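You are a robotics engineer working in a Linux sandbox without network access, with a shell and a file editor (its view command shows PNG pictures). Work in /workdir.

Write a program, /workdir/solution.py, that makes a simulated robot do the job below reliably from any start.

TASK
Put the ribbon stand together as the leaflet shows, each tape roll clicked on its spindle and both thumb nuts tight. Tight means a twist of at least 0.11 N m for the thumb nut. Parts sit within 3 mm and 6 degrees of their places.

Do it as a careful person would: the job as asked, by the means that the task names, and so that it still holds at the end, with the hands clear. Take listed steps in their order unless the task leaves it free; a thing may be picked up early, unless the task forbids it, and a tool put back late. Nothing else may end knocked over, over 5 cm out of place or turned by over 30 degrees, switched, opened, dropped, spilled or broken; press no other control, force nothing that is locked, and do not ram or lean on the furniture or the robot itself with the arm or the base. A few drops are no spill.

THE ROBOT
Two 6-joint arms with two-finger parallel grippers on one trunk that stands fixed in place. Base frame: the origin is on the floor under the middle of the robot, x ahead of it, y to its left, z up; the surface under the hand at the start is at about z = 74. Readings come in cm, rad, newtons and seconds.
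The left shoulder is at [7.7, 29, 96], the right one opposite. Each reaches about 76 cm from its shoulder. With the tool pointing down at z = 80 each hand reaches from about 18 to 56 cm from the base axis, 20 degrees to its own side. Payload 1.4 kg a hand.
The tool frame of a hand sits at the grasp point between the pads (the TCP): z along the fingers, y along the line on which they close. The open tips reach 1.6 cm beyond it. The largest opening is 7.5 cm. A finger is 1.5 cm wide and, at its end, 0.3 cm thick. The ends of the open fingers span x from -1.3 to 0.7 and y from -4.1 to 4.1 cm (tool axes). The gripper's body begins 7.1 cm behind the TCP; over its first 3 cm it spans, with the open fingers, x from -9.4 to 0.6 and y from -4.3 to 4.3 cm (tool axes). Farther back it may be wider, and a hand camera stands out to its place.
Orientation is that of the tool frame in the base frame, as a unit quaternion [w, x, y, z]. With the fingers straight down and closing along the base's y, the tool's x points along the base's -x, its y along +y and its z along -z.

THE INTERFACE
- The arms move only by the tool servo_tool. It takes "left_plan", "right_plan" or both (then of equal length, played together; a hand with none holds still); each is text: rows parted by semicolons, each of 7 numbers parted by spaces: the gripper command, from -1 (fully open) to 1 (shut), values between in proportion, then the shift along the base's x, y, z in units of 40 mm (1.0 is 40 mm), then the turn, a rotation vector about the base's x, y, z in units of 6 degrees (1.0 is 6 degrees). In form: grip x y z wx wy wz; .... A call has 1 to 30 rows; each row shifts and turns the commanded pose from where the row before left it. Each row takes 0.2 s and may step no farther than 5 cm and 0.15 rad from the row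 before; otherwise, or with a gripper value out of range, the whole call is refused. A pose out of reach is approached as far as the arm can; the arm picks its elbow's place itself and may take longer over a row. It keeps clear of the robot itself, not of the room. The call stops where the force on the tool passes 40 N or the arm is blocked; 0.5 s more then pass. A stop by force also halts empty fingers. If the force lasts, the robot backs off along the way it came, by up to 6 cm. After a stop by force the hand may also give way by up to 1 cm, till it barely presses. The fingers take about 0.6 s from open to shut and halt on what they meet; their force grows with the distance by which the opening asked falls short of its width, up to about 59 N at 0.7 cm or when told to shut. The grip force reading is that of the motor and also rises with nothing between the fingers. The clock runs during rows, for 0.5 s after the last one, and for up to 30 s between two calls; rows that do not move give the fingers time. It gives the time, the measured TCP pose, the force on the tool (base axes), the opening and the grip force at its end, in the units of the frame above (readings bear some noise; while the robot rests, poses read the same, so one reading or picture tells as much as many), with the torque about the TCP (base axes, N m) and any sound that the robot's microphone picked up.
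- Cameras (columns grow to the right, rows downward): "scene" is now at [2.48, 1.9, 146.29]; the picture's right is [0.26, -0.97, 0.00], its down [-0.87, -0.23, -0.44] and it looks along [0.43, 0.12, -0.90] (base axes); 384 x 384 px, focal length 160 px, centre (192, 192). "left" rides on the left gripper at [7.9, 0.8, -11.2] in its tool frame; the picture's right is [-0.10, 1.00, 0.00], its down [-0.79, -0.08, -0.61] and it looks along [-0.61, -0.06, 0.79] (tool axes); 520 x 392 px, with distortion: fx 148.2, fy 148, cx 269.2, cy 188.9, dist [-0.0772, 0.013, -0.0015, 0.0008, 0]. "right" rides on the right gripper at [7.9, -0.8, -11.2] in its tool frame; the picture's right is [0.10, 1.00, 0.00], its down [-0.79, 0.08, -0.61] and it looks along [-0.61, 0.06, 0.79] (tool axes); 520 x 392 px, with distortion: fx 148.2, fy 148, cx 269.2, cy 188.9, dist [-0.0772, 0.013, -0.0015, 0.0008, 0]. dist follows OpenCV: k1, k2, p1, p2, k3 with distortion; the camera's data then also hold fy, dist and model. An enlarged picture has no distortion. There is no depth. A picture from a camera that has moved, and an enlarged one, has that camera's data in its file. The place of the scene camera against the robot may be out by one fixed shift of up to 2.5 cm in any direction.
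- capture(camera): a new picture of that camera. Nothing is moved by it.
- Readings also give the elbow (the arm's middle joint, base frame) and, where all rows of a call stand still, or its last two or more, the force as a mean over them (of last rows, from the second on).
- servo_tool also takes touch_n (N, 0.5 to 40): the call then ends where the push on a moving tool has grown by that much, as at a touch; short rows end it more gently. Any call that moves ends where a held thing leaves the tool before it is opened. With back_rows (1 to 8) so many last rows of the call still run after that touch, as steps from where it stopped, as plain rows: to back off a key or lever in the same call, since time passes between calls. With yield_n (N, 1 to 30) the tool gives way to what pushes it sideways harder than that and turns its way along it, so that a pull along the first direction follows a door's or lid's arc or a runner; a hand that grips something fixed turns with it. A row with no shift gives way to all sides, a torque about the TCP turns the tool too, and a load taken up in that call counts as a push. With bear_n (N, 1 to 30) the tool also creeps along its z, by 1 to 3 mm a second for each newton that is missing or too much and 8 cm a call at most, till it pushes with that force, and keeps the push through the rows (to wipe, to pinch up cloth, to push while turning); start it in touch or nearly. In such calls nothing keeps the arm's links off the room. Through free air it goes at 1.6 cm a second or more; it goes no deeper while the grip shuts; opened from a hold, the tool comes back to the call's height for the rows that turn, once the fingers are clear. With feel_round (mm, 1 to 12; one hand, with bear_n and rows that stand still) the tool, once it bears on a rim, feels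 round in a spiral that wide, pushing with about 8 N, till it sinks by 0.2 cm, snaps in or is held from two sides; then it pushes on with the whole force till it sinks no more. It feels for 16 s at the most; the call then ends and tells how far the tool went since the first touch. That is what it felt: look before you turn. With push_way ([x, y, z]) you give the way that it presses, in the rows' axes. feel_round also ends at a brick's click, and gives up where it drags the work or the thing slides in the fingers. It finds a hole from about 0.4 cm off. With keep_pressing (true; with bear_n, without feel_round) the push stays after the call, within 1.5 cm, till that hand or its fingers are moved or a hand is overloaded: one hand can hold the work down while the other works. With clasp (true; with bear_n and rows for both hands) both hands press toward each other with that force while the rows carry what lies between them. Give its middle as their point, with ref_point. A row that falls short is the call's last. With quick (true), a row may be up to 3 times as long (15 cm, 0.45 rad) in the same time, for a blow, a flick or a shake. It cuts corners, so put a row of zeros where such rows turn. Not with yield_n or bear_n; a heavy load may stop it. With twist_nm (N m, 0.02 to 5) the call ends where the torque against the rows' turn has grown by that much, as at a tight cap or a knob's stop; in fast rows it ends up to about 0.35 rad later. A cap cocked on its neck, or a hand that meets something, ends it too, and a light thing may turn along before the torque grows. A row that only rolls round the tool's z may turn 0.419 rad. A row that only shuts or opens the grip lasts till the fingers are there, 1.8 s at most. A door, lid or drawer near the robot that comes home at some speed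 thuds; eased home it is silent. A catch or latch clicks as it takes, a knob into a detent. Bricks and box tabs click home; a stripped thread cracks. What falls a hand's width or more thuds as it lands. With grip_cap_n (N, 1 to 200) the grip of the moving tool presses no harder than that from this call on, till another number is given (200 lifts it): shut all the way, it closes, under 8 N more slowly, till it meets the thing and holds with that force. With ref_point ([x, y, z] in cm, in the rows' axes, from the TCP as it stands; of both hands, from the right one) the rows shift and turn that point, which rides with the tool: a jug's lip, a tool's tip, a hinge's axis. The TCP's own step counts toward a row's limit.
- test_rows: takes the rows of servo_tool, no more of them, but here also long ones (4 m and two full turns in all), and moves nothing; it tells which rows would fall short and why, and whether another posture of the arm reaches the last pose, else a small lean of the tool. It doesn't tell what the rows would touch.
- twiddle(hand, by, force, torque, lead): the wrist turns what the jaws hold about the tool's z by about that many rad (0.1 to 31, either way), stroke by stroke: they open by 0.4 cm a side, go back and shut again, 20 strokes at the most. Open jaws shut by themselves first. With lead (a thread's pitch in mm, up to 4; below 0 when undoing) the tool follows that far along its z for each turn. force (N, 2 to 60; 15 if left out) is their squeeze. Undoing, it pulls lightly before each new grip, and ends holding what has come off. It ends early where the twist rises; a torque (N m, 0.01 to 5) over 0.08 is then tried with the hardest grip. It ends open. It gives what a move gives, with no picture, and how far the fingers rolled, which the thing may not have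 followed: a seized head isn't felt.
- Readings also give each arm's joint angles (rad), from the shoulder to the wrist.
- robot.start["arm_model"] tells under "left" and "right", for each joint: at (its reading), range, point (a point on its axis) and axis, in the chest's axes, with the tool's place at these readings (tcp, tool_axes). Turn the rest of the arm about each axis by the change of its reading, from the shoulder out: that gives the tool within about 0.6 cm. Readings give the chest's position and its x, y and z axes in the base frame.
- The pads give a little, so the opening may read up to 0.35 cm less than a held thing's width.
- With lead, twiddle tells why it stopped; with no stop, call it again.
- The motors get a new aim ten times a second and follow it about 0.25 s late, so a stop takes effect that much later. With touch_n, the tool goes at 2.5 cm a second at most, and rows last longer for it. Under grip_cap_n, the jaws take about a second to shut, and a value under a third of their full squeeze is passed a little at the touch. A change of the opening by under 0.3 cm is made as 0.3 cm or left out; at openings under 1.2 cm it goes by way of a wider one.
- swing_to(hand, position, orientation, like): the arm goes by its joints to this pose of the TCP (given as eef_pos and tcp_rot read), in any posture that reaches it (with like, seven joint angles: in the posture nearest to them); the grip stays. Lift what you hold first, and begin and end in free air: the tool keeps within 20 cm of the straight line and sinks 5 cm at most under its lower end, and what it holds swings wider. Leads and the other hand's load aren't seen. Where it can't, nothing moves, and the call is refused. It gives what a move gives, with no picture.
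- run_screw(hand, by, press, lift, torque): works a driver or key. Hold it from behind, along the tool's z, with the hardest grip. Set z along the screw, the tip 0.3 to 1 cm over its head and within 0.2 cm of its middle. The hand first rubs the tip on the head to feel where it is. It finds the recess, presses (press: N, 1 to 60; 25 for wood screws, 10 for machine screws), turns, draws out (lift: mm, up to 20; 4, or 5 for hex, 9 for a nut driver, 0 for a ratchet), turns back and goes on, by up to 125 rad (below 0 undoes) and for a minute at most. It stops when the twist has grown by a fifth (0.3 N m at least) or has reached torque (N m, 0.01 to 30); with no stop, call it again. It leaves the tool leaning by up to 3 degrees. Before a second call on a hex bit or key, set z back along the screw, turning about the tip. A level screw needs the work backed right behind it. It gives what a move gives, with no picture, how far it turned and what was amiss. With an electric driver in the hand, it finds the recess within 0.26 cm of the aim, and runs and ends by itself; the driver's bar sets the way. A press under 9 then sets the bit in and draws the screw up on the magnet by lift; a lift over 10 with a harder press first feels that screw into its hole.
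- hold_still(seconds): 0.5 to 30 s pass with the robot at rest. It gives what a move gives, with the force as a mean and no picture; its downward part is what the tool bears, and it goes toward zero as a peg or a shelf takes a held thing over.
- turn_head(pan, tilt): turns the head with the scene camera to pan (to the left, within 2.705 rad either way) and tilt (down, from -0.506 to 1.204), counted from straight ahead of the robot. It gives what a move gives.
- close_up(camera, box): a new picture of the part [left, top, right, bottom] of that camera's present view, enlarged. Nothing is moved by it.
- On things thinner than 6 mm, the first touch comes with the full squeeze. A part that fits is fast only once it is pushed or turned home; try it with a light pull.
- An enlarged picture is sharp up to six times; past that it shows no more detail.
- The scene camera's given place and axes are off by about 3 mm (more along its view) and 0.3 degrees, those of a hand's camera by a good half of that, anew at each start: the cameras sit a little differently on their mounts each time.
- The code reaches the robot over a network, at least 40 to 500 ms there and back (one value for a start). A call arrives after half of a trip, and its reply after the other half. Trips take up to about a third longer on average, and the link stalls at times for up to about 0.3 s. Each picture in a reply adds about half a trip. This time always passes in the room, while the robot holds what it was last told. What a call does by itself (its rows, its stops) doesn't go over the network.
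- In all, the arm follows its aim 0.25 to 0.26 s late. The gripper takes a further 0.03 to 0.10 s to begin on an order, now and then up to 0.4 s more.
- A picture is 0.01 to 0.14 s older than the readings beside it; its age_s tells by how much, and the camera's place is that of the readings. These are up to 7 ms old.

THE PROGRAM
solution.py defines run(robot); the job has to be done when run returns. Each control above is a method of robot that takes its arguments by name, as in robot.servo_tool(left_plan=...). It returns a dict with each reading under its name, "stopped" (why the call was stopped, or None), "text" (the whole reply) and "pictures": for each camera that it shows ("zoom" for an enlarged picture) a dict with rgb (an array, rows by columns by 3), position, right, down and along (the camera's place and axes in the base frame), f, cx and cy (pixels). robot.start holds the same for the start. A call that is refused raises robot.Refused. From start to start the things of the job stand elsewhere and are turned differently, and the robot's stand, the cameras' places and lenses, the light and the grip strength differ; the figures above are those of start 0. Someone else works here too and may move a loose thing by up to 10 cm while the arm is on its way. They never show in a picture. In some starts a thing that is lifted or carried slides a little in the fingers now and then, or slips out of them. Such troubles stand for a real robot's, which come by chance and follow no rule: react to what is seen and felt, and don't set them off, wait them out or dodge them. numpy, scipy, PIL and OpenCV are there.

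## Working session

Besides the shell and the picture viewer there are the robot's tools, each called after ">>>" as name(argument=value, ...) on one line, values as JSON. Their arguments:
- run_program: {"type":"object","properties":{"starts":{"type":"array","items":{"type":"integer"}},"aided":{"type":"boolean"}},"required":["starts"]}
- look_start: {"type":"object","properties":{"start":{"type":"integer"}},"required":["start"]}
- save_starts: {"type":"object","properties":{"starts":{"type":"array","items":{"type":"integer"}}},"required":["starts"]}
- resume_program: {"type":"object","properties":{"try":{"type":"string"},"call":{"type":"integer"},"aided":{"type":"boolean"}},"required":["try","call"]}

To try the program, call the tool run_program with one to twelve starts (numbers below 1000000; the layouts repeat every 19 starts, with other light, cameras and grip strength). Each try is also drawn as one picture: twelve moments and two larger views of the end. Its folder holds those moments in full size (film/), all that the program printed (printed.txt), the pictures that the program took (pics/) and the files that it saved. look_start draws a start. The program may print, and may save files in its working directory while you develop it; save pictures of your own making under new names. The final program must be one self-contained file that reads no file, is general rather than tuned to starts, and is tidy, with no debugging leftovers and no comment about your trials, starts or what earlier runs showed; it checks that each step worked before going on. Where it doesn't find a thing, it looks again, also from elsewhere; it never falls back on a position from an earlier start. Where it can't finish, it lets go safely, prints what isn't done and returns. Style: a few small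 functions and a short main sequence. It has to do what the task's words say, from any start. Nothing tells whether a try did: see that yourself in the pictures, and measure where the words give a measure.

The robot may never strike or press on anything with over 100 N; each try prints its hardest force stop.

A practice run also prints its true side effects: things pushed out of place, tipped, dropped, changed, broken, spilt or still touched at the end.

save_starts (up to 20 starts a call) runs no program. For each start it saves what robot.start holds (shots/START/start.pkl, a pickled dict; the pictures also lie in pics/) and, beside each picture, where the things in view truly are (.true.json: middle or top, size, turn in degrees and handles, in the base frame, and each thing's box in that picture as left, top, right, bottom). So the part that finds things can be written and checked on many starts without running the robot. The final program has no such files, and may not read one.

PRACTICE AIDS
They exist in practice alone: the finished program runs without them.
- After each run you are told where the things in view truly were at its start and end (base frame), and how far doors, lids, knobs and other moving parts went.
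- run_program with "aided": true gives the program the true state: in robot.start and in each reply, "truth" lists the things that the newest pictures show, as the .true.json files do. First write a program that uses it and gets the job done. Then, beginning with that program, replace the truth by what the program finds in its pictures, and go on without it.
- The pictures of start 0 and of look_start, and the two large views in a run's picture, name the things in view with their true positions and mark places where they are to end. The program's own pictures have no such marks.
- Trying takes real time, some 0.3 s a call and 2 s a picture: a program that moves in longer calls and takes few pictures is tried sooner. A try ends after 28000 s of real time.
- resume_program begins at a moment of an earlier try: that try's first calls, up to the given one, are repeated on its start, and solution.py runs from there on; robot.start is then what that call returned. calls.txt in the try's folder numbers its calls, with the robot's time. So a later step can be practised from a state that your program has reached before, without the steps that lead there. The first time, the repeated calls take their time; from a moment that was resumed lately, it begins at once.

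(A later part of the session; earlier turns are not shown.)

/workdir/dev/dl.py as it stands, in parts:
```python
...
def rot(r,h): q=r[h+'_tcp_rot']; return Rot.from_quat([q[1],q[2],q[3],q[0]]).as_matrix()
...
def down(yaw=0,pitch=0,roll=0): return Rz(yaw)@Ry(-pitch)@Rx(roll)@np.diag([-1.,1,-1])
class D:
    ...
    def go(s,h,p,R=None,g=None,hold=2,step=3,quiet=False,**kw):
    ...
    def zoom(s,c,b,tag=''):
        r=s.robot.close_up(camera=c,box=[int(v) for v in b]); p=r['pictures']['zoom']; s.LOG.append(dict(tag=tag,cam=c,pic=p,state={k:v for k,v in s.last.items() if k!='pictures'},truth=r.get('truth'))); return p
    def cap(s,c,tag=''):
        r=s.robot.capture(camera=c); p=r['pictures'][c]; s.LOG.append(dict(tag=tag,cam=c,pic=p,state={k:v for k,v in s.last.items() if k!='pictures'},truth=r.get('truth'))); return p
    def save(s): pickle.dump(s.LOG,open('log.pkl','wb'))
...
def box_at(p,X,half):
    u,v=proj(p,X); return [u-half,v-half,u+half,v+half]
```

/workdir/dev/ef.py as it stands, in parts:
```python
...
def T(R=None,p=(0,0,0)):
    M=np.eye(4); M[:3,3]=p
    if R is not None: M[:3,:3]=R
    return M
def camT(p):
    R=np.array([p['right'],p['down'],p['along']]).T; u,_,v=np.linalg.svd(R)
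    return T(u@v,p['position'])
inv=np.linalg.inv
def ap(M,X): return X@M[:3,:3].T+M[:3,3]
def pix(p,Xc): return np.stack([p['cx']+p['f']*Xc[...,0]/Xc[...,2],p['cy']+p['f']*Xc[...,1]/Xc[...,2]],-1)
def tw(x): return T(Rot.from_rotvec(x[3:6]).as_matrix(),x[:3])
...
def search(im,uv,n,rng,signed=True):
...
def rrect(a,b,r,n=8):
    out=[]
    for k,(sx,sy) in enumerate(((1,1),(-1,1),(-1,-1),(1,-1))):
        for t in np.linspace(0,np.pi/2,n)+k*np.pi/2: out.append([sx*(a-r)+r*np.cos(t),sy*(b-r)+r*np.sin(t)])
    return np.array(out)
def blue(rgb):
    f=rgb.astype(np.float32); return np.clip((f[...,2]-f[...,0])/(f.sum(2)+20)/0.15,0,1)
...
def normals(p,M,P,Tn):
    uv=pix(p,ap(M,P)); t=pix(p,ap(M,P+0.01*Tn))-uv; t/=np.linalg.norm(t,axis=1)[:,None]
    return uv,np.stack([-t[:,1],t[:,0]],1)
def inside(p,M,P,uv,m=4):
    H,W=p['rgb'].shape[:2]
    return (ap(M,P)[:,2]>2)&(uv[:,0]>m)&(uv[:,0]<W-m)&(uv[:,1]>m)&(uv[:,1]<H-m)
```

View /workdir/tmp/a.png

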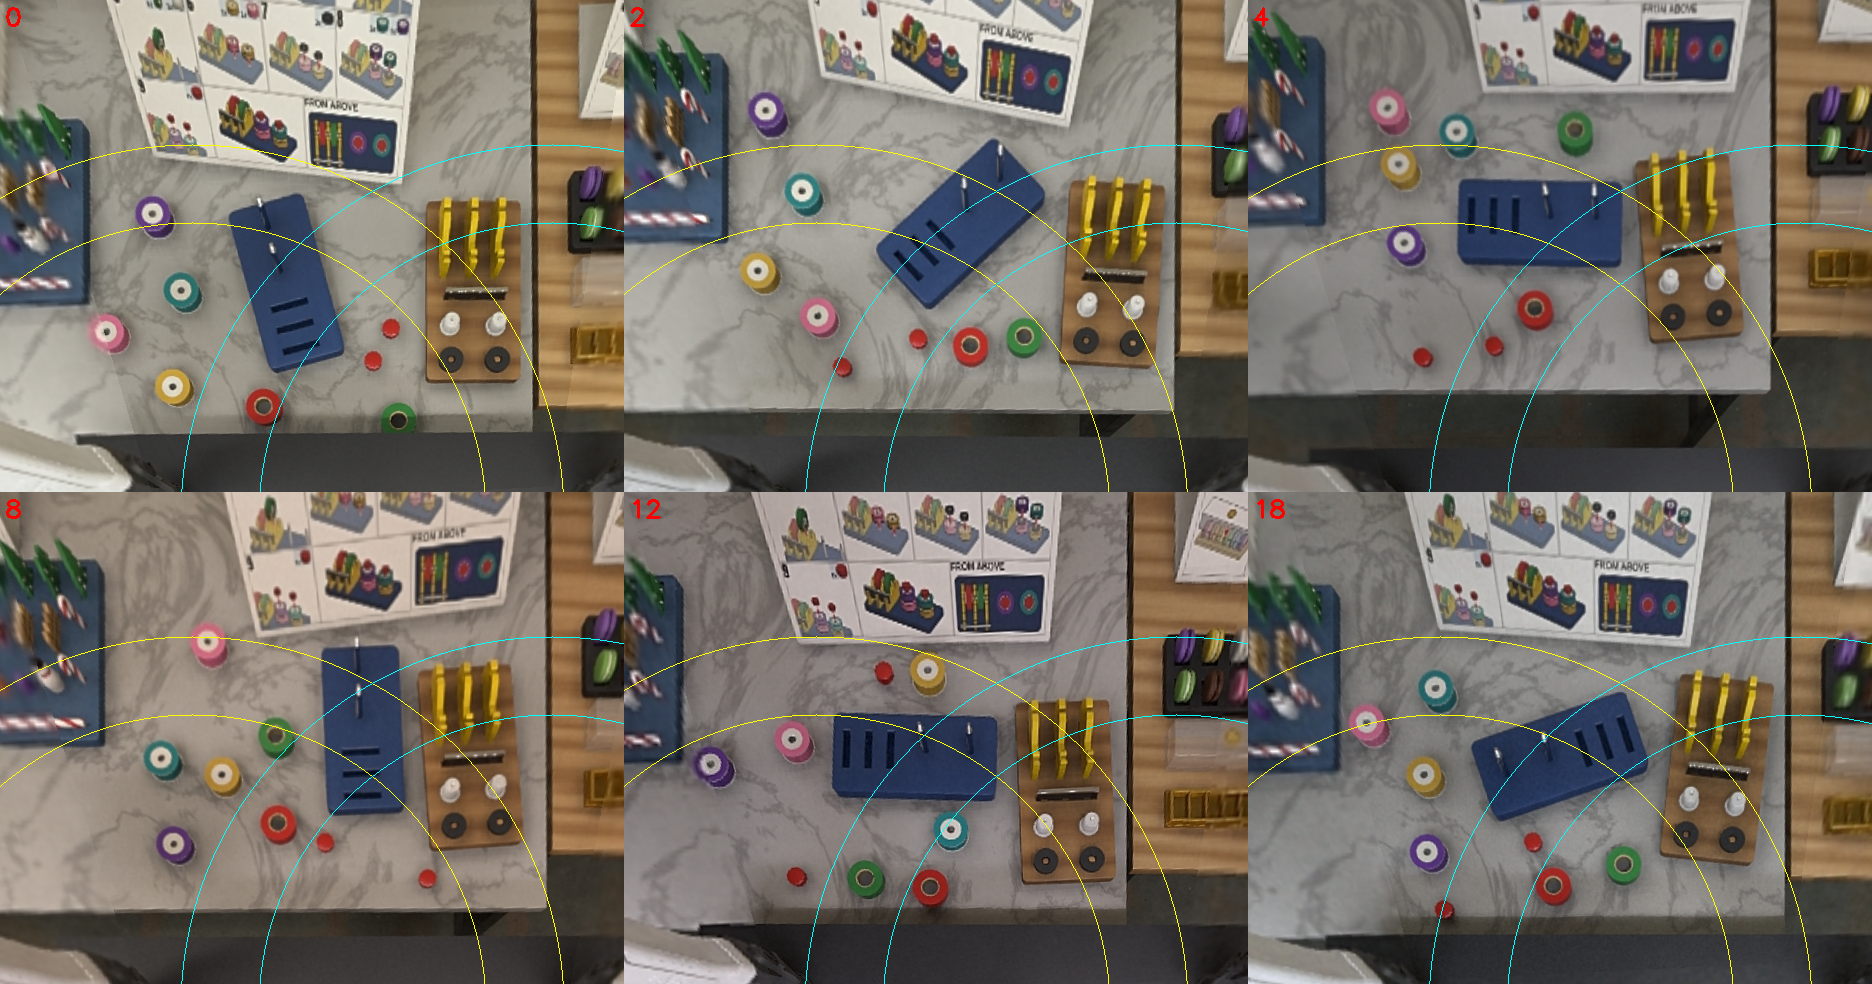

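```bash
cd /workdir; cat > tmp/m5.py <<'E'
import sys; sys.path.insert(0,'/workdir/dev'); sys.path.insert(0,'/workdir/tmp')
from ef import *; from dl import Rz
import pickle
from scipy.optimize import least_squares
from scipy.sparse import lil_matrix
D=pickle.load(open('/workdir/tmp/m2.pkl','rb'))
names='ht hb r sx pitch sy sw sl zs grow'.split()
g0=np.array([2.0,0.0,1.2,-7.65,3.62,0.6,0.58,3.08,1.85,0.0])
def model(g,cam,key=None):
    ht,hb,r,sx,pitch,sy,sw,sl,zs,grow=g
    poly0=rrect(13.5,6.5,1.2); poly=rrect(13.5,6.5,r)
    P=[];Tn=[];K=[]
    for a0,b0,a,b in zip(poly0,np.roll(poly0,-1,0),poly,np.roll(poly,-1,0)):
        L=np.linalg.norm(b0-a0); t=(b0-a0)/L; n=np.array([t[1],-t[0]]); m=max(1,int(L/0.4))
        z=0 if (cam[:2]-a0)@n>0 else ht
        s=((np.arange(m)+.5)/m)[:,None]
        P.append(np.c_[a+s*(b-a),np.full(m,z)]);Tn.append(np.tile([*t,0],(m,1)));K+=[0 if z==0 else 1]*m
    for k in (-1,0,1):
        c=np.array([sx+k*pitch,sy])
        for n,t,off,half,m in (((1,0),(0,1),sw,2.7,12),((-1,0),(0,-1),sw,2.7,12),((0,1),(-1,0),sl,.3,4),((0,-1),(1,0),sl,.3,4)):
            n=np.array(n);t=np.array(t)
            q=np.array([-7.65+k*3.62,.6])+n*(0.58 if m==12 else 3.08)
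            if -((cam[:2]-q)@n)/(cam[2]-2)<-0.7: continue
            s=np.linspace(-half,half,m)[:,None]
            P.append(np.c_[c+n*off+s*t,np.full(m,zs)]);Tn.append(np.tile([*t,0],(m,1)));K+=[2]*m
    return np.vstack(P),np.vstack(Tn),np.array(K)
views=[]
for run,res in D.items():
    for h in ('left','right'):
        rs=[r for r in res if r[0]['cam']==h]
        Es=[r[4]@inv(r[1])@inv(camT(r[0]['pic'])) for r in rs]
        c=T(None,[42,0,90]); xs=np.array([np.r_[(inv(c)@E@c)[:3,3],Rot.from_matrix(E[:3,:3]).as_rotvec()] for E in Es]); Em=c@tw(np.median(xs,0))@inv(c)
        for r in rs:
            p=r[0]['pic']; M=inv(Em@camT(p))@r[4]
            f=p['rgb'].astype(np.float32)
            views.append(dict(run=run,h=h,e=r[0],p=p,M=M,B=r[4],blue=blue(p['rgb']),dark=-f[...,2]/60,rgb=f/60))
def match(v,g,rng):
    p,M=v['p'],v['M']; v['cam']=inv(M)[:3,3]
    P,Tn,K=model(g,v['cam']); uv,n=normals(p,M,P,Tn); ok=inside(p,M,P,uv)
    d,s=search(v['blue'],uv,n,rng); d2,s2=search(v['dark'],uv,n,min(rng,5))
    if rng<=2:
        d3,s3=search(v['rgb'],uv,n,rng); d=np.where(K<2,d3,d)
    d=np.where(K==2,d2,d); ok&=np.where(K==2,(s2>0.03)&(rng<10),s>0.05)
    v.update(ok=ok,tgt=(uv+d[:,None]*n)[ok],n=n[ok],K=K[ok],P=P[ok])
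def res(v,x,g=None):
    P=v['P'] if g is None else model(g,v['cam'])[0][v['ok']]
    return ((pix(v['p'],ap(v['M']@tw(x),P))-v['tgt'])*v['n']).sum(1)-(0 if g is None else g[-1]*(v['K']<2))
def jac(f,x,eps=1e-4):
    r=f(x); return r,np.array([(f(x+eps*e)-r)/eps for e in np.eye(len(x))]).T
for v in views:
    for rng in (12,8,5,3,3,2):
        match(v,g0,rng)
        r=least_squares(lambda x:np.r_[res(v,x),x[:3]*1,x[3:]*40],np.zeros(6),loss='cauchy',f_scale=rng/5); v['M']=v['M']@tw(r.x)
g=g0.copy()
for it in range(6):
    S=np.eye(len(g))*1.0; b=np.zeros(len(g)); keep=[]
    for v in views:
        match(v,g,2)
        r,J=jac(lambda y:res(v,y[:6],y[6:]),np.r_[np.zeros(6),g]); w=1/(1+(r/0.3)**2)
        H=J.T@(w[:,None]*J); gr=J.T@(w*r); A=inv(H[:6,:6]+np.eye(6)*1e-3)
        S+=H[6:,6:]-H[6:,:6]@A@H[:6,6:]; b+=gr[6:]-H[6:,:6]@A@gr[:6]; keep.append((A,H,gr)); v['H']=H[:6,:6]; v['r']=r
    dg=-np.linalg.solve(S,b); g=g+dg
    for v,(A,H,gr) in zip(views,keep): v['M']=v['M']@tw(-A@(gr[:6]+H[:6,6:]@dg))
print(dict(zip(names,np.round(g,3))),[np.round(np.median(np.concatenate([abs(v['r'][v['K']==k]) for v in views])),3) for k in range(3)])
pickle.dump([{k:v[k] for k in ('run','h','e','M','B','H')} for v in views],open('/workdir/tmp/m5.pkl','wb'))
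E
time python3 tmp/m5.py
```

```text
{'ht': np.float64(1.995), 'hb': np.float64(0.0), 'r': np.float64(1.249), 'sx': np.float64(-7.614), 'pitch': np.float64(3.606), 'sy': np.float64(0.501), 'sw': np.float64(0.546), 'sl': np.float64(3.045), 'zs': np.float64(1.945), 'grow': np.float64(0.491)} [np.float64(0.09), np.float64(0.084), np.float64(0.167)]
real	0m21.714s
user	0m19.812s
sys	0m0.718s
```

```bash
cd /workdir; sed -i 's/^g0=.*/g0=np.array([2.0,0.0,1.2,-7.6,3.6,0.5,0.55,3.05,1.94,0.0])/; s#rgb=f/60#rgb=(f/100)**GAM#; s#dark=-f\[...,2\]/60#dark=-(f[...,2]/80)**GAM#' tmp/m5.py; sed -i '2a GAM=float(sys.argv[1])' tmp/m5.py; python3 tmp/m5.py 2.2
cat > tmp/m6.py <<'E'
import sys; sys.path.insert(0,'/workdir/dev')
from ef import *; from dl import *
from scipy.optimize import least_squares
V=pickle.load(open('/workdir/tmp/m5.pkl','rb'))
def axes(h,st,am):
    a=am[h]; M=T(None,[0,0,96]); out=[]
    for i,q in enumerate(st[h+'_joint angles']):
        if i==2: continue
        w=np.array(a['axis'][i]); w/=np.linalg.norm(w); c=np.array(a['point'][i]); out.append((M[:3,:3]@w,ap(M,c)))
        R=Rot.from_rotvec(w*(q-a['at'][i])).as_matrix(); M=M@T(R,c-R@c)
    return out,ap(M,np.array(a['tcp']))
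np.set_printoptions(linewidth=200,suppress=True,precision=2)
for run in ('006_start6','006_start1'):
  am=pickle.load(open(f'/workdir/shots/{run[9:]}/start.pkl','rb'))['arm_model']
  for h in ('left','right'):
    vs=[v for v in V if v['run']==run and v['h']==h]
    for v in vs:
        v['ax'],t=axes(h,v['e']['state'],am); v['tcp']=np.array(v['e']['state'][h+'_eef_pos']); v['fk']=t-v['tcp']
        v['C']=camT(v['e']['pic'])
        com=v['ax'][5][1]*.6+v['tcp']*.4
        v['tau']=[sum(m*np.cross(x-c,[0,0,-1])@w for m,x,j in ((1.0,com,5),(0.8,v['ax'][3][1],2),(0.8,v['ax'][2][1],1)) if j>=i)/30 for i,(w,c) in enumerate(v['ax'])]
    def err(x,v,sag):
        E=np.eye(4)
        for i,(w,c) in enumerate(v['ax']):
            R=Rot.from_rotvec(w*np.radians(x[i]+sag*x[15+i]*v['tau'][i]*(1 if i<3 else 10))).as_matrix(); E=E@T(R,c-R@c)
        Ct=E@v['C']@tw(np.r_[x[6:9],np.radians(x[9:12])])
        Bt=v['B']@tw(np.r_[x[12:14],0,0,0,np.radians(x[14])])
        D=Bt@inv(v['M'])@inv(Ct)
        return np.r_[ap(D,v['tcp'])-v['tcp'],np.degrees(Rot.from_matrix(D[:3,:3]).as_rotvec())]
    for sag in (0,1):
        f=lambda x:np.r_[np.concatenate([err(x,v,sag)/[.1,.1,.1,.3,.3,.3] for v in vs]),x[:6]/3,x[6:9]/.2,x[9:12]/.2,x[12:14]/.05,x[14]/.3,x[15:]/2]
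        r=least_squares(f,np.zeros(21),loss='soft_l1'); e=np.array([err(r.x,v,sag) for v in vs])
        print(run,h,'q',r.x[:6],'cam',r.x[6:12],'sag',r.x[15:],'\n   rms',e.std(0),'med',np.median(abs(e),0),'fk',np.std([v['fk'] for v in vs],0))
    if h=='right' and run=='006_start6': print(e)
E
python3 tmp/m6.py
```

```text
{'ht': np.float64(2.053), 'hb': np.float64(0.0), 'r': np.float64(1.249), 'sx': np.float64(-7.619), 'pitch': np.float64(3.605), 'sy': np.float64(0.477), 'sw': np.float64(0.58), 'sl': np.float64(3.074), 'zs': np.float64(2.006), 'grow': np.float64(0.482)} [np.float64(0.092), np.float64(0.089), np.float64(0.241)]
006_start6 left q [ 0.4  -0.25  0.9  -1.7   0.32 -0.45] cam [ 0.07  0.11  0.11  0.3  -0.09 -0.09] sag [0. 0. 0. 0. 0. 0.] 
   rms [0.08 0.12 0.12 0.27 0.32 0.24] med [0.06 0.08 0.08 0.17 0.22 0.16] fk [0.02 0.03 0.03]
006_start6 left q [ 0.51 -1.88  1.82 -1.22  0.41 -0.33] cam [ 0.04 -0.1   0.38  0.43 -0.09 -0.08] sag [-0.    0.38 -0.63  0.28  0.3  -1.52] 
   rms [0.08 0.11 0.11 0.19 0.27 0.2 ] med [0.06 0.08 0.04 0.15 0.18 0.13] fk [0.02 0.03 0.03]
006_start6 right q [ 0.15  1.38 -0.84  1.54  2.23 -1.87] cam [-0.02  0.3   0.25  0.28  0.1   0.07] sag [0. 0. 0. 0. 0. 0.] 
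   rms [0.16 0.21 0.34 0.59 0.63 0.18] med [0.07 0.1  0.09 0.2  0.16 0.13] fk [0.02 0.03 0.03]
006_start6 right q [ 0.13  1.61 -2.05  1.65  2.15 -1.87] cam [-0.03  0.25  0.28  0.27  0.05  0.04] sag [ 0.   -0.05  0.57  0.04 -0.03  0.51] 
   rms [0.16 0.21 0.35 0.62 0.66 0.17] med [0.07 0.09 0.07 0.14 0.16 0.12] fk [0.02 0.03 0.03]
[[ 0.13  0.32  0.32  0.14  0.15 -0.08]
 [ 0.22 -0.04  0.11 -0.33  0.17 -0.27]
 [-0.57 -0.8  -1.59 -2.87  2.98  0.01]
 [ 0.14 -0.04 -0.04  0.09 -0.14 -0.15]
 [-0.04  0.03  0.   -0.23 -0.01 -0.04]
 [ 0.15 -0.07  0.09  0.01  0.16  0.05]
 [-0.2   0.13 -0.07 -0.02 -0.33  0.24]
 [ 0.09 -0.12  0.03  0.03 -0.01 -0.11]
 [-0.04  0.24  0.02  0.14  0.12  0.05]
 [ 0.16 -0.    0.06 -0.11  0.03 -0.26]
 [-0.08  0.08  0.09  0.15  0.07  0.14]
 [ 0.14  0.12 -0.1  -0.19  0.17 -0.3 ]
 [-0.07 -0.13 -0.2   0.06 -0.37  0.13]
 [ 0.07  0.08  0.1  -0.26  0.09  0.03]
 [-0.03 -0.01 -0.07  0.02 -0.23  0.04]
 [ 0.02  0.1   0.12  0.03 -0.04  0.29]
 [-0.05 -0.09 -0.09  0.29 -0.39  0.11]
 [-0.07  0.16 -0.   -0.21 -0.26  0.18]
 [ 0.01 -0.07 -0.03  0.24 -0.19 -0.22]
 [-0.03 -0.05 -0.05 -0.22 -0.2  -0.04]
 [ 0.05 -0.12 -0.03  0.03 -0.04 -0.08]
 [-0.05  0.09 -0.   -0.02 -0.33  0.24]]
006_start1 left q [-0.56 -0.3   0.96 -2.09 -1.7  -0.22] cam [ 0.06  0.1   0.02  0.23 -0.03 -0.04] sag [0. 0. 0. 0. 0. 0.] 
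   rms [0.09 0.11 0.11 0.26 0.32 0.22] med [0.05 0.09 0.04 0.11 0.17 0.15] fk [0.03 0.02 0.03]
006_start1 left q [-0.4  -2.08  1.97 -1.73 -1.63 -0.17] cam [ 0.03 -0.09  0.26  0.3  -0.05 -0.04] sag [-0.    0.41 -0.55  0.24  0.25 -1.32] 
   rms [0.09 0.11 0.09 0.24 0.3  0.18] med [0.05 0.08 0.05 0.16 0.14 0.14] fk [0.03 0.02 0.03]
006_start1 right q [-0.09 -0.66  0.74 -2.2  -0.99 -0.1 ] cam [-0.17  0.2   0.21  0.2   0.01  0.04] sag [0. 0. 0. 0. 0. 0.] 
   rms [0.8  1.68 0.32 5.04 1.09 1.43] med [0.03 0.07 0.08 0.15 0.11 0.09] fk [0.02 0.02 0.03]
006_start1 right q [ 0.48 -3.27  3.88 -2.26 -0.94  0.04] cam [-0.2  -0.04  0.26  0.07  0.01  0.05] sag [ 0.    0.6  -1.34  0.21  0.18  0.11] 
   rms [0.8  1.69 0.27 5.11 1.06 1.42] med [0.04 0.1  0.04 0.21 0.17 0.11] fk [0.02 0.02 0.03]
```

```bash
cd /workdir
cat > dev/kin.py <<'E'
import numpy as np
from scipy.spatial.transform import Rotation as Rot
from ef import T,ap,inv
class Kin:
    def __init__(s,st,h):
        a=st['arm_model'][h]; k=[0,1,3,4,5,6]
        s.w=np.array(a['axis'])[k]; s.w/=np.linalg.norm(s.w,axis=1)[:,None]; s.c=np.array(a['point'])[k]+st['chest position']; s.at=np.array(a['at'])[k]
        s.home=T(np.array(a['tool_axes']).T,np.array(a['tcp'])+st['chest position']); u,_,v=np.linalg.svd(s.home[:3,:3]); s.home[:3,:3]=u@v
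    def fk(s,q):
        M=np.eye(4); W=[];C=[]
        for w,c,d in zip(s.w,s.c,q-s.at):
            W.append(M[:3,:3]@w);C.append(ap(M,c)); R=Rot.from_rotvec(w*d).as_matrix(); M=M@T(R,c-R@c)
        M=M@s.home; W=np.array(W)
        return M,np.r_[np.cross(W,M[:3,3]-np.array(C)).T,W.T]
    def ik(s,G,q):
        for _ in range(20):
            M,J=s.fk(q); e=np.r_[G[:3,3]-M[:3,3],Rot.from_matrix(G[:3,:3]@M[:3,:3].T).as_rotvec()]
            q=q+np.clip(np.linalg.solve(J,e),-.3,.3)
        return q
E
cat > solution.py <<'E'
import sys; sys.path.insert(0,'/workdir/dev')
from dl import *
from kin import *
np.set_printoptions(linewidth=200,suppress=True,precision=1)
def run(robot):
    d=D(robot); h='right'; K=Kin(robot.start,h); f=open('fr.txt','w')
    def rep(tag):
        r=d.last; q=np.array(r[h+'_joint angles'])[[0,1,3,4,5,6]]
        qm=K.ik(T(rot(r,h),r[h+'_eef_pos']),q); qc=K.ik(T(d.cmd[h][1],d.cmd[h][0]),q)
        print(tag.ljust(8),'lag mrad',(qc-qm)*1000,'q',(qm-q0)*1000,'err mm',(np.array(r[h+'_eef_pos'])-d.cmd[h][0])*10,r[h+'_force'],file=f)
    d.go('left',[22,50,100],down(),quiet=True)
    d.go(h,[42,-5,90],down(),quiet=True)
    q0=K.ik(T(down(),[42,-5,90]),K.at); rep('start')
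    def goq(q,hold=0):
        M=K.fk(q)[0]; d.go(h,M[:3,3],M[:3,:3],quiet=True,hold=hold)
    for a in (3,6,9,12,15,18,21,24,30,30,24,18,12,6,0,-6,-12,-18,-24,-30): goq(q0+a*1e-3); rep(str(a))
    d.last=robot.hold_still(seconds=3); rep('hold')
    for a in (-24,-18,-12,-6,0,30,0,-30,0): goq(q0+a*1e-3,2); rep(str(a))
    for amp in (1,):
        rows=[];prev=T(d.cmd[h][1],d.cmd[h][0])
        for k,a in enumerate((25,-21,17,-14,11,-9,7,-5,3,0)):
            M=K.fk(q0+a*1e-3)[0]; rows.append(' '.join(f'{v:.5f}' for v in [-1,*(M[:3,3]-prev[:3,3])/4,*np.degrees(Rot.from_matrix(M[:3,:3]@prev[:3,:3].T).as_rotvec())/6])); prev=M
        d.last=robot.servo_tool(right_plan=';'.join(rows)); rep('dither')
    for z in (89,88,87,86.5,86,85.8,85.6,85.4,85.6,86,87,88): d.go(h,[42,-5,z],down(),quiet=True,hold=0); rep(f'z{z}')
    for p,R in (([20,0,76],down()),([22,0,76],down()),([24,0,76],down()),([26,0,76],down()),([20,0,76],down(60)),([20,0,76],down(90)),([23,-24,78],down(0)),([23,-24,78],down(0,-15))):
        p0,R0=d.cmd[h]; w=np.degrees(Rot.from_matrix(R@R0.T).as_rotvec())
        print(p,robot.test_rows(right_plan=' '.join(f'{v:.4f}' for v in [-1,*(np.array(p)-p0)/4,*w/6]))['text'],file=f)
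    f.close()
E
```

```text
(no output)
```

>>> run_program(starts=[6])

```text
start 6: the program ran to its end; ended at 53 s after 53 calls; force stops 0; side effects: none; picture: runs/009_start6/film.png
truly, at the start (base frame, cm): ribbon stand base middle [40.5, 1.0, 78.3], turned -90.0 degrees; stand cheek middle [47.3, -17.5, 77.7], turned -91.0 degrees; stand cheek middle [47.3, -21.7, 77.7], turned -91.0 degrees; stand cheek middle [47.2, -25.9, 77.7], turned -91.0 degrees; tear bar middle [38.7, -22.6, 76.5], turned -91.0 degrees; tape spindle middle [33.9, -18.5, 77.0], turned -91.0 degrees; tape spindle middle [33.8, -26.0, 77.0], turned -91.0 degrees; pink ribbon spool middle [44.6, 23.5, 75.1], turned 146.0 degrees; gold ribbon spool middle [55.8, 7.8, 75.1], turned 173.0 degrees; purple ribbon spool middle [34.7, 31.4, 75.1], turned 113.0 degrees; teal ribbon spool middle [60.9, 29.7, 75.1], turned -2.0 degrees; spacer ring middle [27.9, -18.4, 77.0], turned -91.0 degrees; spacer ring middle [27.8, -25.9, 77.0], turned -91.0 degrees; red tape roll middle [22.4, 26.8, 74.9], turned -89.0 degrees; green tape roll middle [23.8, 2.8, 74.9], turned -83.0 degrees; thumb nut middle [36.5, 19.2, 74.9], turned 82.0 degrees
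truly, at the end (base frame, cm): ribbon stand base middle [40.5, 1.0, 78.3], turned -90.0 degrees; stand cheek middle [47.3, -17.5, 77.7], turned -91.0 degrees; stand cheek middle [47.3, -21.7, 77.7], turned -91.0 degrees; stand cheek middle [47.2, -25.9, 77.7], turned -91.0 degrees; tear bar middle [38.7, -22.6, 76.5], turned -91.0 degrees; tape spindle middle [33.9, -18.5, 77.0], turned -91.0 degrees; tape spindle middle [33.8, -26.0, 77.0], turned -91.0 degrees; pink ribbon spool middle [44.6, 23.5, 75.1], turned 146.0 degrees; gold ribbon spool middle [55.8, 7.8, 75.1], turned 173.0 degrees; purple ribbon spool middle [34.7, 31.4, 75.1], turned 113.0 degrees; teal ribbon spool middle [60.9, 29.7, 75.1], turned -2.0 degrees; spacer ring middle [27.9, -18.4, 77.0], turned -91.0 degrees; spacer ring middle [27.8, -25.9, 77.0], turned -91.0 degrees; red tape roll middle [22.4, 26.8, 74.9], turned -89.0 degrees; green tape roll middle [23.8, 2.8, 74.9], turned -83.0 degrees; thumb nut middle [36.5, 19.2, 74.9], turned 82.0 degrees
```

```bash
cd /workdir; cat runs/009_start6/fr.txt
```

```text
start    lag mrad [  0.5  15.  -21.6  15.9   3.7   2.5] q [ -0.5 -15.   21.6 -15.9  -3.7  -2.5] err mm [-0.4  0.1  1.1] [-1.8, -2.4, -0.8]
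3        lag mrad [-0.6  6.9 -2.1  5.9  1.9  5.4] q [ 3.6 -3.9  5.1 -2.9  1.1 -2.4] err mm [0.8 1.  2.2] [-1.1, -0.6, 0.1]
6        lag mrad [ 3.5  3.4  3.7 -1.2  1.8 -2.5] q [2.5 2.6 2.3 7.2 4.2 8.5] err mm [ 1.4 -0.5  2.3] [-6.8, -4.2, -1.6]
9        lag mrad [ 2.7  8.1 -2.3  5.3  2.5 -1.3] q [ 6.3  0.9 11.3  3.7  6.5 10.3] err mm [1.5 0.1 2.7] [4.1, 2.7, 1.5]
12       lag mrad [ 1.4  5.5 -4.1 -0.1 -1.5 -2.8] q [10.6  6.5 16.1 12.1 13.5 14.8] err mm [-0.  -0.9  1.4] [-5.0, -2.7, -1.1]
15       lag mrad [ 3.8  3.5  3.4 -1.1  2.   1.5] q [11.2 11.5 11.6 16.1 13.  13.5] err mm [ 1.4 -0.7  2.3] [-1.8, -1.8, -1.1]
18       lag mrad [ 3.1  4.   3.6 -0.4  0.5  2.7] q [14.9 14.  14.4 18.4 17.5 15.3] err mm [ 1.6 -0.6  2.4] [0.8, 0.4, -0.7]
21       lag mrad [  1.7   7.5 -12.2   8.    2.4   1.1] q [19.3 13.5 33.2 13.  18.6 19.9] err mm [-0.2 -0.5  0.3] [2.2, 1.5, 0.2]
24       lag mrad [ 2.5  8.2 -9.3  6.8  2.6  3.8] q [21.5 15.8 33.3 17.2 21.4 20.2] err mm [ 0.4 -0.7  1.2] [-6.6, -5.3, -1.0]
30       lag mrad [ 2.4  9.8 -9.5 10.1  3.3  5.4] q [27.6 20.2 39.5 19.9 26.7 24.6] err mm [ 1.  -0.1  1.6] [2.3, 0.4, 0.7]
30       lag mrad [ 2.6  8.4 -7.9  8.1  4.4  5.6] q [27.4 21.6 37.9 21.9 25.6 24.4] err mm [ 0.8 -0.1  1.5] [1.6, 0.7, 0.2]
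24       lag mrad [-0.4 -2.8 -0.4 -3.4 -1.2  0.7] q [24.4 26.8 24.4 27.4 25.2 23.3] err mm [-0.9 -0.7 -1. ] [-3.8, -2.5, -2.0]
18       lag mrad [-3.3 -4.3 -7.5  0.  -6.1 -4.1] q [21.3 22.3 25.5 18.  24.1 22.1] err mm [-2.  -0.7 -3.4] [-4.6, -1.8, -0.8]
12       lag mrad [-0.1 -7.  -6.   3.2 -3.9 -2.5] q [12.1 19.  18.   8.8 15.9 14.5] err mm [-0.6 -1.  -4.3] [1.4, 1.7, 0.3]
6        lag mrad [-2.2 -6.1 -3.9 -1.1 -6.3 -6.4] q [ 8.2 12.1  9.9  7.1 12.3 12.4] err mm [-1.3 -0.7 -3.4] [4.2, 3.7, 0.7]
0        lag mrad [ 0.2 -3.1 -9.4  0.4 -4.3 -5.8] q [-0.2  3.1  9.4 -0.4  4.3  5.8] err mm [-1.5 -1.6 -3.4] [-6.4, -4.1, -1.3]
-6       lag mrad [-1.  -4.4 -5.1  0.4 -6.8 -2.9] q [-5.  -1.6 -0.9 -6.4  0.8 -3.1] err mm [-0.8 -1.2 -3.1] [4.7, 2.9, 0.9]
-12      lag mrad [-0.8 -2.1 -8.  -0.1 -4.2 -4.9] q [-11.2  -9.9  -4.  -11.9  -7.8  -7.1] err mm [-1.5 -1.1 -2.7] [-0.7, 0.1, -0.6]
-18      lag mrad [ 0.7 -8.4 -6.6 -4.7 -3.5 -3.6] q [-18.7  -9.6 -11.4 -13.3 -14.5 -14.4] err mm [-2.1 -2.1 -5. ] [-0.1, -0.5, -1.3]
-24      lag mrad [-1.6 -7.7 -6.7  0.2 -4.6 -0.2] q [-22.4 -16.3 -17.3 -24.2 -19.4 -23.8] err mm [-1.6 -0.9 -5. ] [-4.7, -2.5, -2.1]
-30      lag mrad [-2.5 -3.9  0.9 -1.2 -6.  -5.5] q [-27.5 -26.1 -30.9 -28.8 -24.  -24.5] err mm [-0.3  0.2 -1.6] [7.7, 3.7, 1.3]
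hold     lag mrad [-3.  -4.3  0.2 -1.  -7.7 -6. ] q [-27.  -25.7 -30.2 -29.  -22.3 -24. ] err mm [-0.4  0.1 -2. ] [2.6, 1.1, 0.5]
-24      lag mrad [-0.6  3.3 -4.4  4.1 -3.   0.6] q [-23.4 -27.3 -19.6 -28.1 -21.  -24.6] err mm [ 0.2 -0.1  0.2] [1.3, 0.1, 0.0]
-18      lag mrad [2.3 5.3 1.2 0.1 2.  3.6] q [-20.3 -23.3 -19.2 -18.1 -20.  -21.6] err mm [ 0.9 -0.4  2.6] [-2.0, -1.7, -0.4]
-12      lag mrad [ 0.9  1.3  4.2 -7.2  2.4  4.7] q [-12.9 -13.3 -16.2  -4.8 -14.4 -16.7] err mm [-0.6 -0.6  1.8] [-1.5, -0.4, -0.7]
-6       lag mrad [  1.    4.9 -13.7   6.6   0.7  -1. ] q [ -7.  -10.9   7.7 -12.6  -6.7  -5. ] err mm [-0.9 -0.9 -1.1] [2.4, 0.3, 0.9]
0        lag mrad [  2.3  11.7 -12.1   5.9   1.3   2.3] q [ -2.3 -11.7  12.1  -5.9  -1.3  -2.3] err mm [-0.1 -1.1  2.1] [-1.4, -0.3, -0.4]
30       lag mrad [ 3.  12.1 -4.8  6.8  5.5  6.1] q [27.  17.9 34.8 23.2 24.5 23.9] err mm [1.4 0.3 3.7] [0.0, 0.0, 0.4]
0        lag mrad [ -0.6  -4.8 -11.4   0.7  -2.2   1.4] q [ 0.6  4.8 11.4 -0.7  2.2 -1.4] err mm [-2.3 -1.6 -4.5] [-0.1, 1.3, -0.1]
-30      lag mrad [-2.5 -8.2  2.  -6.1 -8.1 -5.3] q [-27.5 -21.8 -32.  -23.9 -21.9 -24.7] err mm [-1.1 -0.7 -3.2] [-0.4, -1.1, -0.8]
0        lag mrad [ 6.2  9.   5.7 -0.9  3.3  6.2] q [-6.2 -9.  -5.7  0.9 -3.3 -6.2] err mm [ 2.6 -1.2  5.1] [0.4, 0.0, 0.0]
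dither   lag mrad [ 1.2 -0.9  6.3 -3.7 -1.1 -4.8] q [-1.2  0.9 -6.3  3.7  1.1  4.8] err mm [ 0.8 -0.1  1.1] [5.8, 4.5, 1.5]
z89      lag mrad [-1.6 -1.1 -0.3 -2.4 -2.3 -5.6] q [  1.6  -0.4  42.8 -38.5   2.3   5.6] err mm [-0.8  0.1 -0.5] [6.9, 4.1, 0.3]
z88      lag mrad [ 0.6 -0.4 -4.8  1.4 -2.3 -5.4] q [ -0.6  -0.4  85.5 -81.3   2.3   5.4] err mm [-0.4 -0.8 -1.3] [2.3, 2.8, -0.1]
z87      lag mrad [-3.4 -3.1  2.  -2.8 -2.3 -5.4] q [   3.4    5.2  113.  -114.5    2.3    5.4] err mm [-1.   0.9 -0.8] [2.0, 0.5, 2.3]
z86.5    lag mrad [-0.2  0.7  3.6 -6.3 -3.4 -4.2] q [   0.2    3.7  127.4 -129.     3.4    4.2] err mm [-0.2 -0.5  1.2] [1.2, -0.5, 0.1]
z86      lag mrad [-0.   2.4  4.8 -3.7 -2.1 -4. ] q [   0.     4.6  141.4 -149.4    2.1    4. ] err mm [0.7 0.2 2.1] [-0.9, 0.0, 0.5]
z85.8    lag mrad [ 0.8  5.3  1.9 -3.8 -2.1 -5.2] q [  -0.8    2.9  150.1 -156.4    2.1    5.2] err mm [ 0.5 -0.3  2.7] [-3.7, -2.3, -0.1]
z85.6    lag mrad [ 0.1  5.3  3.3 -3.6 -3.2 -3.9] q [  -0.1    4.1  154.4 -163.6    3.2    3.9] err mm [0.8 0.  3. ] [1.2, 1.0, 0.5]
z85.4    lag mrad [-3.   5.1  0.7 -3.4 -3.8 -5. ] q [   3.     5.6  162.7 -170.6    3.8    5. ] err mm [-0.5  0.7  2.3] [-5.9, -4.1, 0.8]
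z85.6    lag mrad [-1.3  2.7 -1.3 -0.7 -2.8 -3.3] q [   1.3    6.7  159.  -166.4    2.8    3.3] err mm [-0.3  0.1  0.8] [0.7, 0.8, -0.1]
z86      lag mrad [-0.4  2.9  1.5 -2.  -3.8 -4.4] q [   0.4    4.1  144.7 -151.1    3.8    4.4] err mm [ 0.4 -0.1  1.5] [-2.2, -1.0, -1.1]
z87      lag mrad [ 0.3 -2.5 -2.2  0.9 -2.3 -3.7] q [  -0.3    4.7  117.2 -118.1    2.3    3.7] err mm [-0.2 -0.6 -1.6] [-0.3, 0.1, -2.3]
z88      lag mrad [ 0.3 -4.4 -4.3  0.4 -1.9 -3.8] q [ -0.3   3.6  84.9 -80.3   1.9   3.8] err mm [-0.9 -0.9 -2.8] [-5.5, -3.7, -1.8]
[20, 0, 76] every row is in reach
[22, 0, 76] every row is in reach
[24, 0, 76] every row is in reach
[26, 0, 76] every row is in reach
[20, 0, 76] right hand would fall short: row 1 (row 1: the arm would meet the robot's body; short by 2.3 cm and 0.087 rad; no clear posture reaches the last pose from here; it does with the tool turned by [-0.14, 0.506, 0.0] rad about the base axes)
[20, 0, 76] right hand would fall short: row 1 (row 1: the arm would meet the robot's body; short by 3.2 cm and 0.192 rad; no clear posture reaches the last pose from here; it does with the tool turned by [0.0, 0.524, 0.0] rad about the base axes)
[23, -24, 78] every row is in reach
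[23, -24, 78] every row is in reach
```

```bash
cd /workdir; cat > solution.py <<'E'
import sys; sys.path.insert(0,'/workdir/dev')
from dl import *
from kin import *
np.set_printoptions(linewidth=200,suppress=True,precision=1)
def run(robot):
    d=D(robot); h='right'; K=Kin(robot.start,h); f=open('fr.txt','w')
    d.go('left',[22,50,100],down(),quiet=True)
    def err(p): return (np.array(d.last[h+'_eef_pos'])-p)*10
    for p in ([42,-5,90],[42,-5,86],[35,-15,86]):
        d.go(h,p,down(),quiet=True,hold=0)
        for k in range(4):
            print(d.last['t'],err(p),d.last[h+'_joint angles'],d.last[h+'_force'],file=f); d.last=robot.hold_still(seconds=0.5)
    rng=np.random.default_rng(0)
    for gain,hold in ((1,0),(0.6,0),(0.6,2)):
      for k in range(6):
        p=np.array([rng.uniform(30,48),rng.uniform(-10,5),87]); R=down(rng.uniform(0,40),rng.uniform(0,25))
        d.go(h,p+[0,0,4],R,quiet=True,hold=0); d.go(h,p,R,quiet=True,hold=hold); out=[]
        for i in range(7):
            e=err(p); w=Rot.from_matrix(R@rot(d.last,h).T).as_rotvec(); out.append('%.1f/%.1f/%.1f'%(np.linalg.norm(e[:2]),e[2],np.degrees(np.linalg.norm(w))))
            d.go(h,d.cmd[h][0]-gain*e/10,Rot.from_rotvec(w*gain).as_matrix()@d.cmd[h][1],quiet=True,hold=hold)
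        print(gain,hold,'  '.join(out),file=f)
    f.close()
E
```

```text
(no output)
```

>>> run_program(starts=[6], aided=true)

```text
start 6: the program ran to its end; ended at 212 s after 178 calls; force stops 0; side effects: none; picture: runs/010_start6/film.png
truly, at the start (base frame, cm): ribbon stand base middle [40.5, 1.0, 78.3], turned -90.0 degrees; stand cheek middle [47.3, -17.5, 77.7], turned -91.0 degrees; stand cheek middle [47.3, -21.7, 77.7], turned -91.0 degrees; stand cheek middle [47.2, -25.9, 77.7], turned -91.0 degrees; tear bar middle [38.7, -22.6, 76.5], turned -91.0 degrees; tape spindle middle [33.9, -18.5, 77.0], turned -91.0 degrees; tape spindle middle [33.8, -26.0, 77.0], turned -91.0 degrees; pink ribbon spool middle [44.6, 23.5, 75.1], turned 146.0 degrees; gold ribbon spool middle [55.8, 7.8, 75.1], turned 173.0 degrees; purple ribbon spool middle [34.7, 31.4, 75.1], turned 113.0 degrees; teal ribbon spool middle [60.9, 29.7, 75.1], turned -2.0 degrees; spacer ring middle [27.9, -18.4, 77.0], turned -91.0 degrees; spacer ring middle [27.8, -25.9, 77.0], turned -91.0 degrees; red tape roll middle [22.4, 26.8, 74.9], turned -89.0 degrees; green tape roll middle [23.8, 2.8, 74.9], turned -83.0 degrees; thumb nut middle [36.5, 19.2, 74.9], turned 82.0 degrees
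truly, at the end (base frame, cm): ribbon stand base middle [40.5, 1.0, 78.3], turned -90.0 degrees; stand cheek middle [47.3, -17.5, 77.7], turned -91.0 degrees; stand cheek middle [47.3, -21.7, 77.7], turned -91.0 degrees; stand cheek middle [47.2, -25.9, 77.7], turned -91.0 degrees; tear bar middle [38.7, -22.6, 76.5], turned -91.0 degrees; tape spindle middle [33.9, -18.5, 77.0], turned -91.0 degrees; tape spindle middle [33.8, -26.0, 77.0], turned -91.0 degrees; pink ribbon spool middle [44.6, 23.5, 75.1], turned 146.0 degrees; gold ribbon spool middle [55.8, 7.8, 75.1], turned 173.0 degrees; purple ribbon spool middle [34.7, 31.4, 75.1], turned 113.0 degrees; teal ribbon spool middle [60.9, 29.7, 75.1], turned -2.0 degrees; spacer ring middle [27.9, -18.4, 77.0], turned -91.0 degrees; spacer ring middle [27.8, -25.9, 77.0], turned -91.0 degrees; red tape roll middle [22.4, 26.8, 74.9], turned -89.0 degrees; green tape roll middle [23.8, 2.8, 74.9], turned -83.0 degrees; thumb nut middle [36.5, 19.2, 74.9], turned 82.0 degrees
```

```bash
cd /workdir; cat runs/010_start6/fr.txt
```

```text
5.7 [-0.4  0.   0.8] [0.553, 0.866, 0.0, 0.904, 1.365, 1.566, 0.552] [-6.2, -3.5, -0.9]
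6.8 [-0.4  0.4  0.9] [0.553, 0.866, 0.0, 0.904, 1.363, 1.566, 0.55] [-3.3, -1.9, -0.9]
8.0 [-0.4  0.5  0.9] [0.553, 0.866, 0.0, 0.904, 1.363, 1.566, 0.552] [-2.8, -1.9, -0.9]
9.1 [-0.4  0.5  0.9] [0.553, 0.866, 0.0, 0.904, 1.363, 1.566, 0.552] [-2.8, -1.7, -0.5]
11.3 [-0.4  1.4  3.9] [0.555, 0.876, 0.0, 1.031, 1.225, 1.566, 0.552] [3.0, 0.9, 1.5]
12.5 [-0.3  0.9  3.9] [0.555, 0.876, 0.0, 1.031, 1.227, 1.566, 0.552] [-0.1, 0.5, 0.5]
13.6 [-0.3  0.9  3.8] [0.555, 0.876, 0.0, 1.033, 1.227, 1.566, 0.552] [-0.1, 0.2, 0.3]
14.8 [-0.4  0.9  3.8] [0.555, 0.876, 0.0, 1.033, 1.227, 1.566, 0.552] [0.6, 0.1, 0.8]
17.6 [-0.9  1.4 -1.2] [0.426, 0.449, 0.0, 1.765, 0.93, 1.567, 0.426] [4.2, 1.9, -1.0]
18.7 [-1.2  1.2 -1.3] [0.426, 0.45, 0.0, 1.765, 0.932, 1.569, 0.426] [2.6, 0.8, 0.0]
19.9 [-1.3  1.2 -1.3] [0.426, 0.45, 0.0, 1.765, 0.932, 1.569, 0.426] [1.8, 2.1, 0.3]
21.0 [-1.3  1.2 -1.3] [0.426, 0.45, 0.0, 1.765, 0.932, 1.569, 0.426] [0.7, 0.8, 0.3]
1 0 0.5/3.7/0.3  0.9/-1.2/0.4  1.0/0.2/0.3  0.8/-3.0/0.2  0.7/-1.1/0.3  0.8/-0.1/0.4  0.7/0.2/0.1
1 0 2.1/-3.3/0.6  1.3/-1.9/0.2  1.5/3.7/0.4  1.1/2.4/0.2  0.5/-2.4/0.1  0.4/-2.4/0.1  0.9/-0.8/0.3
1 0 14.9/-17.2/6.5  21.0/6.8/8.1  10.4/-7.7/4.4  15.9/-4.8/5.9  10.6/-5.6/4.7  3.8/-6.3/3.1  4.9/-4.3/1.5
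1 0 53.8/-36.1/32.9  1.4/-2.4/0.6  0.5/0.7/0.4  0.7/-2.7/0.4  1.1/-1.7/0.3  1.5/0.3/0.2  0.9/-0.2/0.2
1 0 54.6/-35.6/33.1  0.6/-3.6/0.4  0.3/0.5/0.5  0.6/0.7/0.2  0.6/-4.3/0.4  1.2/-3.1/0.3  1.2/1.4/0.4
1 0 56.0/-38.7/33.2  1.9/-1.7/0.4  1.2/0.6/0.4  0.9/0.6/0.2  0.7/0.4/0.1  1.1/-0.7/0.2  2.0/-2.3/0.4
0.6 0 57.0/-37.6/33.2  20.4/-24.0/12.7  6.4/-5.8/5.1  4.6/0.7/2.8  2.6/0.1/1.0  2.1/0.2/0.6  1.3/-0.1/0.5
0.6 0 57.9/-37.1/33.1  20.7/-17.6/13.5  8.5/-7.5/5.1  4.2/-3.3/2.5  1.0/0.3/1.0  0.2/-0.6/0.1  0.2/-0.6/0.1
0.6 0 55.0/-38.7/33.0  20.9/-18.3/13.2  8.4/-7.1/5.7  3.9/-2.7/1.9  2.0/-1.5/0.9  1.6/-0.4/0.3  0.8/0.1/0.3
0.6 0 54.9/-37.7/32.9  21.4/-16.6/13.5  8.6/-7.0/5.2  3.6/-2.9/2.3  2.5/-1.4/0.7  2.7/-0.1/0.7  1.3/0.0/0.3
0.6 0 56.1/-38.7/32.8  21.4/-18.0/13.4  8.9/-6.5/5.6  3.2/-2.3/2.0  2.2/-1.2/1.0  1.6/0.2/0.1  1.4/0.2/0.1
0.6 0 55.4/-36.9/32.7  21.0/-19.3/13.4  8.1/-6.7/5.5  2.7/-2.8/2.1  2.7/-1.4/1.1  1.6/-0.8/0.6  0.8/0.4/0.4
0.6 2 55.8/-38.4/33.2  21.4/-17.8/13.3  8.8/-5.6/5.4  3.3/-2.5/2.0  1.3/-1.8/1.0  1.6/-0.7/0.6  0.6/0.5/0.2
0.6 2 58.2/-37.0/33.1  20.5/-17.4/13.1  7.8/-7.6/5.1  2.9/-2.6/2.4  1.4/-1.1/1.3  0.9/-0.9/0.1  1.0/-0.9/0.1
0.6 2 56.3/-36.4/32.8  21.9/-17.0/13.5  8.8/-8.4/5.4  3.0/-3.1/2.3  1.2/-1.9/0.8  1.0/-0.2/0.7  0.5/-0.2/0.2
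0.6 2 56.1/-38.0/33.0  19.6/-21.2/12.9  9.3/-5.4/5.5  4.1/-0.9/2.3  1.1/-1.3/0.8  1.4/-0.6/0.6  0.4/-0.2/0.4
0.6 2 57.6/-37.2/32.8  18.7/-23.2/12.8  8.2/-4.8/5.9  4.1/-1.2/2.0  2.0/-0.7/1.0  0.5/-0.9/0.4  0.5/-0.7/0.4
0.6 2 55.7/-38.3/33.1  20.4/-22.9/12.5  9.6/-5.5/5.5  4.7/-1.0/2.6  1.5/0.1/0.7  1.5/0.2/0.8  0.8/-0.2/0.2
```

```bash
cd /workdir
cat > solution.py <<'E'
import sys; sys.path.insert(0,'/workdir/dev')
from dl import *
def run(robot):
    d=D(robot)
    d.go('right',[22,-50,100],down(),quiet=True)
    d.last=robot.turn_head(pan=0.0,tilt=1.0)
    h='left'
    def aim(X,half,tag):
        p=d.cap(h,'raw'); d.zoom(h,box_at(p,X,half),tag)
    d.go(h,[50,5,90],down(-20,20),quiet=True); d.go(h,[56,-3,88],down(-20,35),quiet=True); aim([67,-13,79],22,'leaf')
    d.go(h,[50,5,90],down(-20,20),quiet=True)
    d.go(h,[45,23.5,84],down(0,0),quiet=True); aim([44.6,23.5,75.5],34,'spool'); aim([36.5,19.2,75.5],28,'nut')
    d.go(h,[30,26.8,84],down(0,0),quiet=True); aim([22.4,26.8,75.5],42,'roll')
    d.go(h,[36,1,90],down(0,0),quiet=True); d.go(h,[37,-1,83],down(0,35),quiet=True); aim([41,-0.8,80],32,'post')
    d.go(h,[36,1,90],down(0,0),quiet=True)
    for R,tag in ((down(0,40),'g1'),(down(0,40,-90),'g2'),(down(0,-40),'g3')):
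        r=d.go(h,[30,5,112 if tag!='g3' else 95],R,quiet=True)
        p=d.cap('scene','s'); X=np.array(r['left_eef_pos'])+rot(r,h)@[0,0,-7]
        d.zoom('scene',box_at(p,X,62),tag)
    d.go(h,[22,50,100],down(),quiet=True)
    h='right'; d.go(h,[46,-30,92],down(60),quiet=True); d.go(h,[48,-28,83],down(90,35),quiet=True); aim([47.3,-25.9,78.5],75,'cheekside')
    d.save()
E
```

```text
(no output)
```

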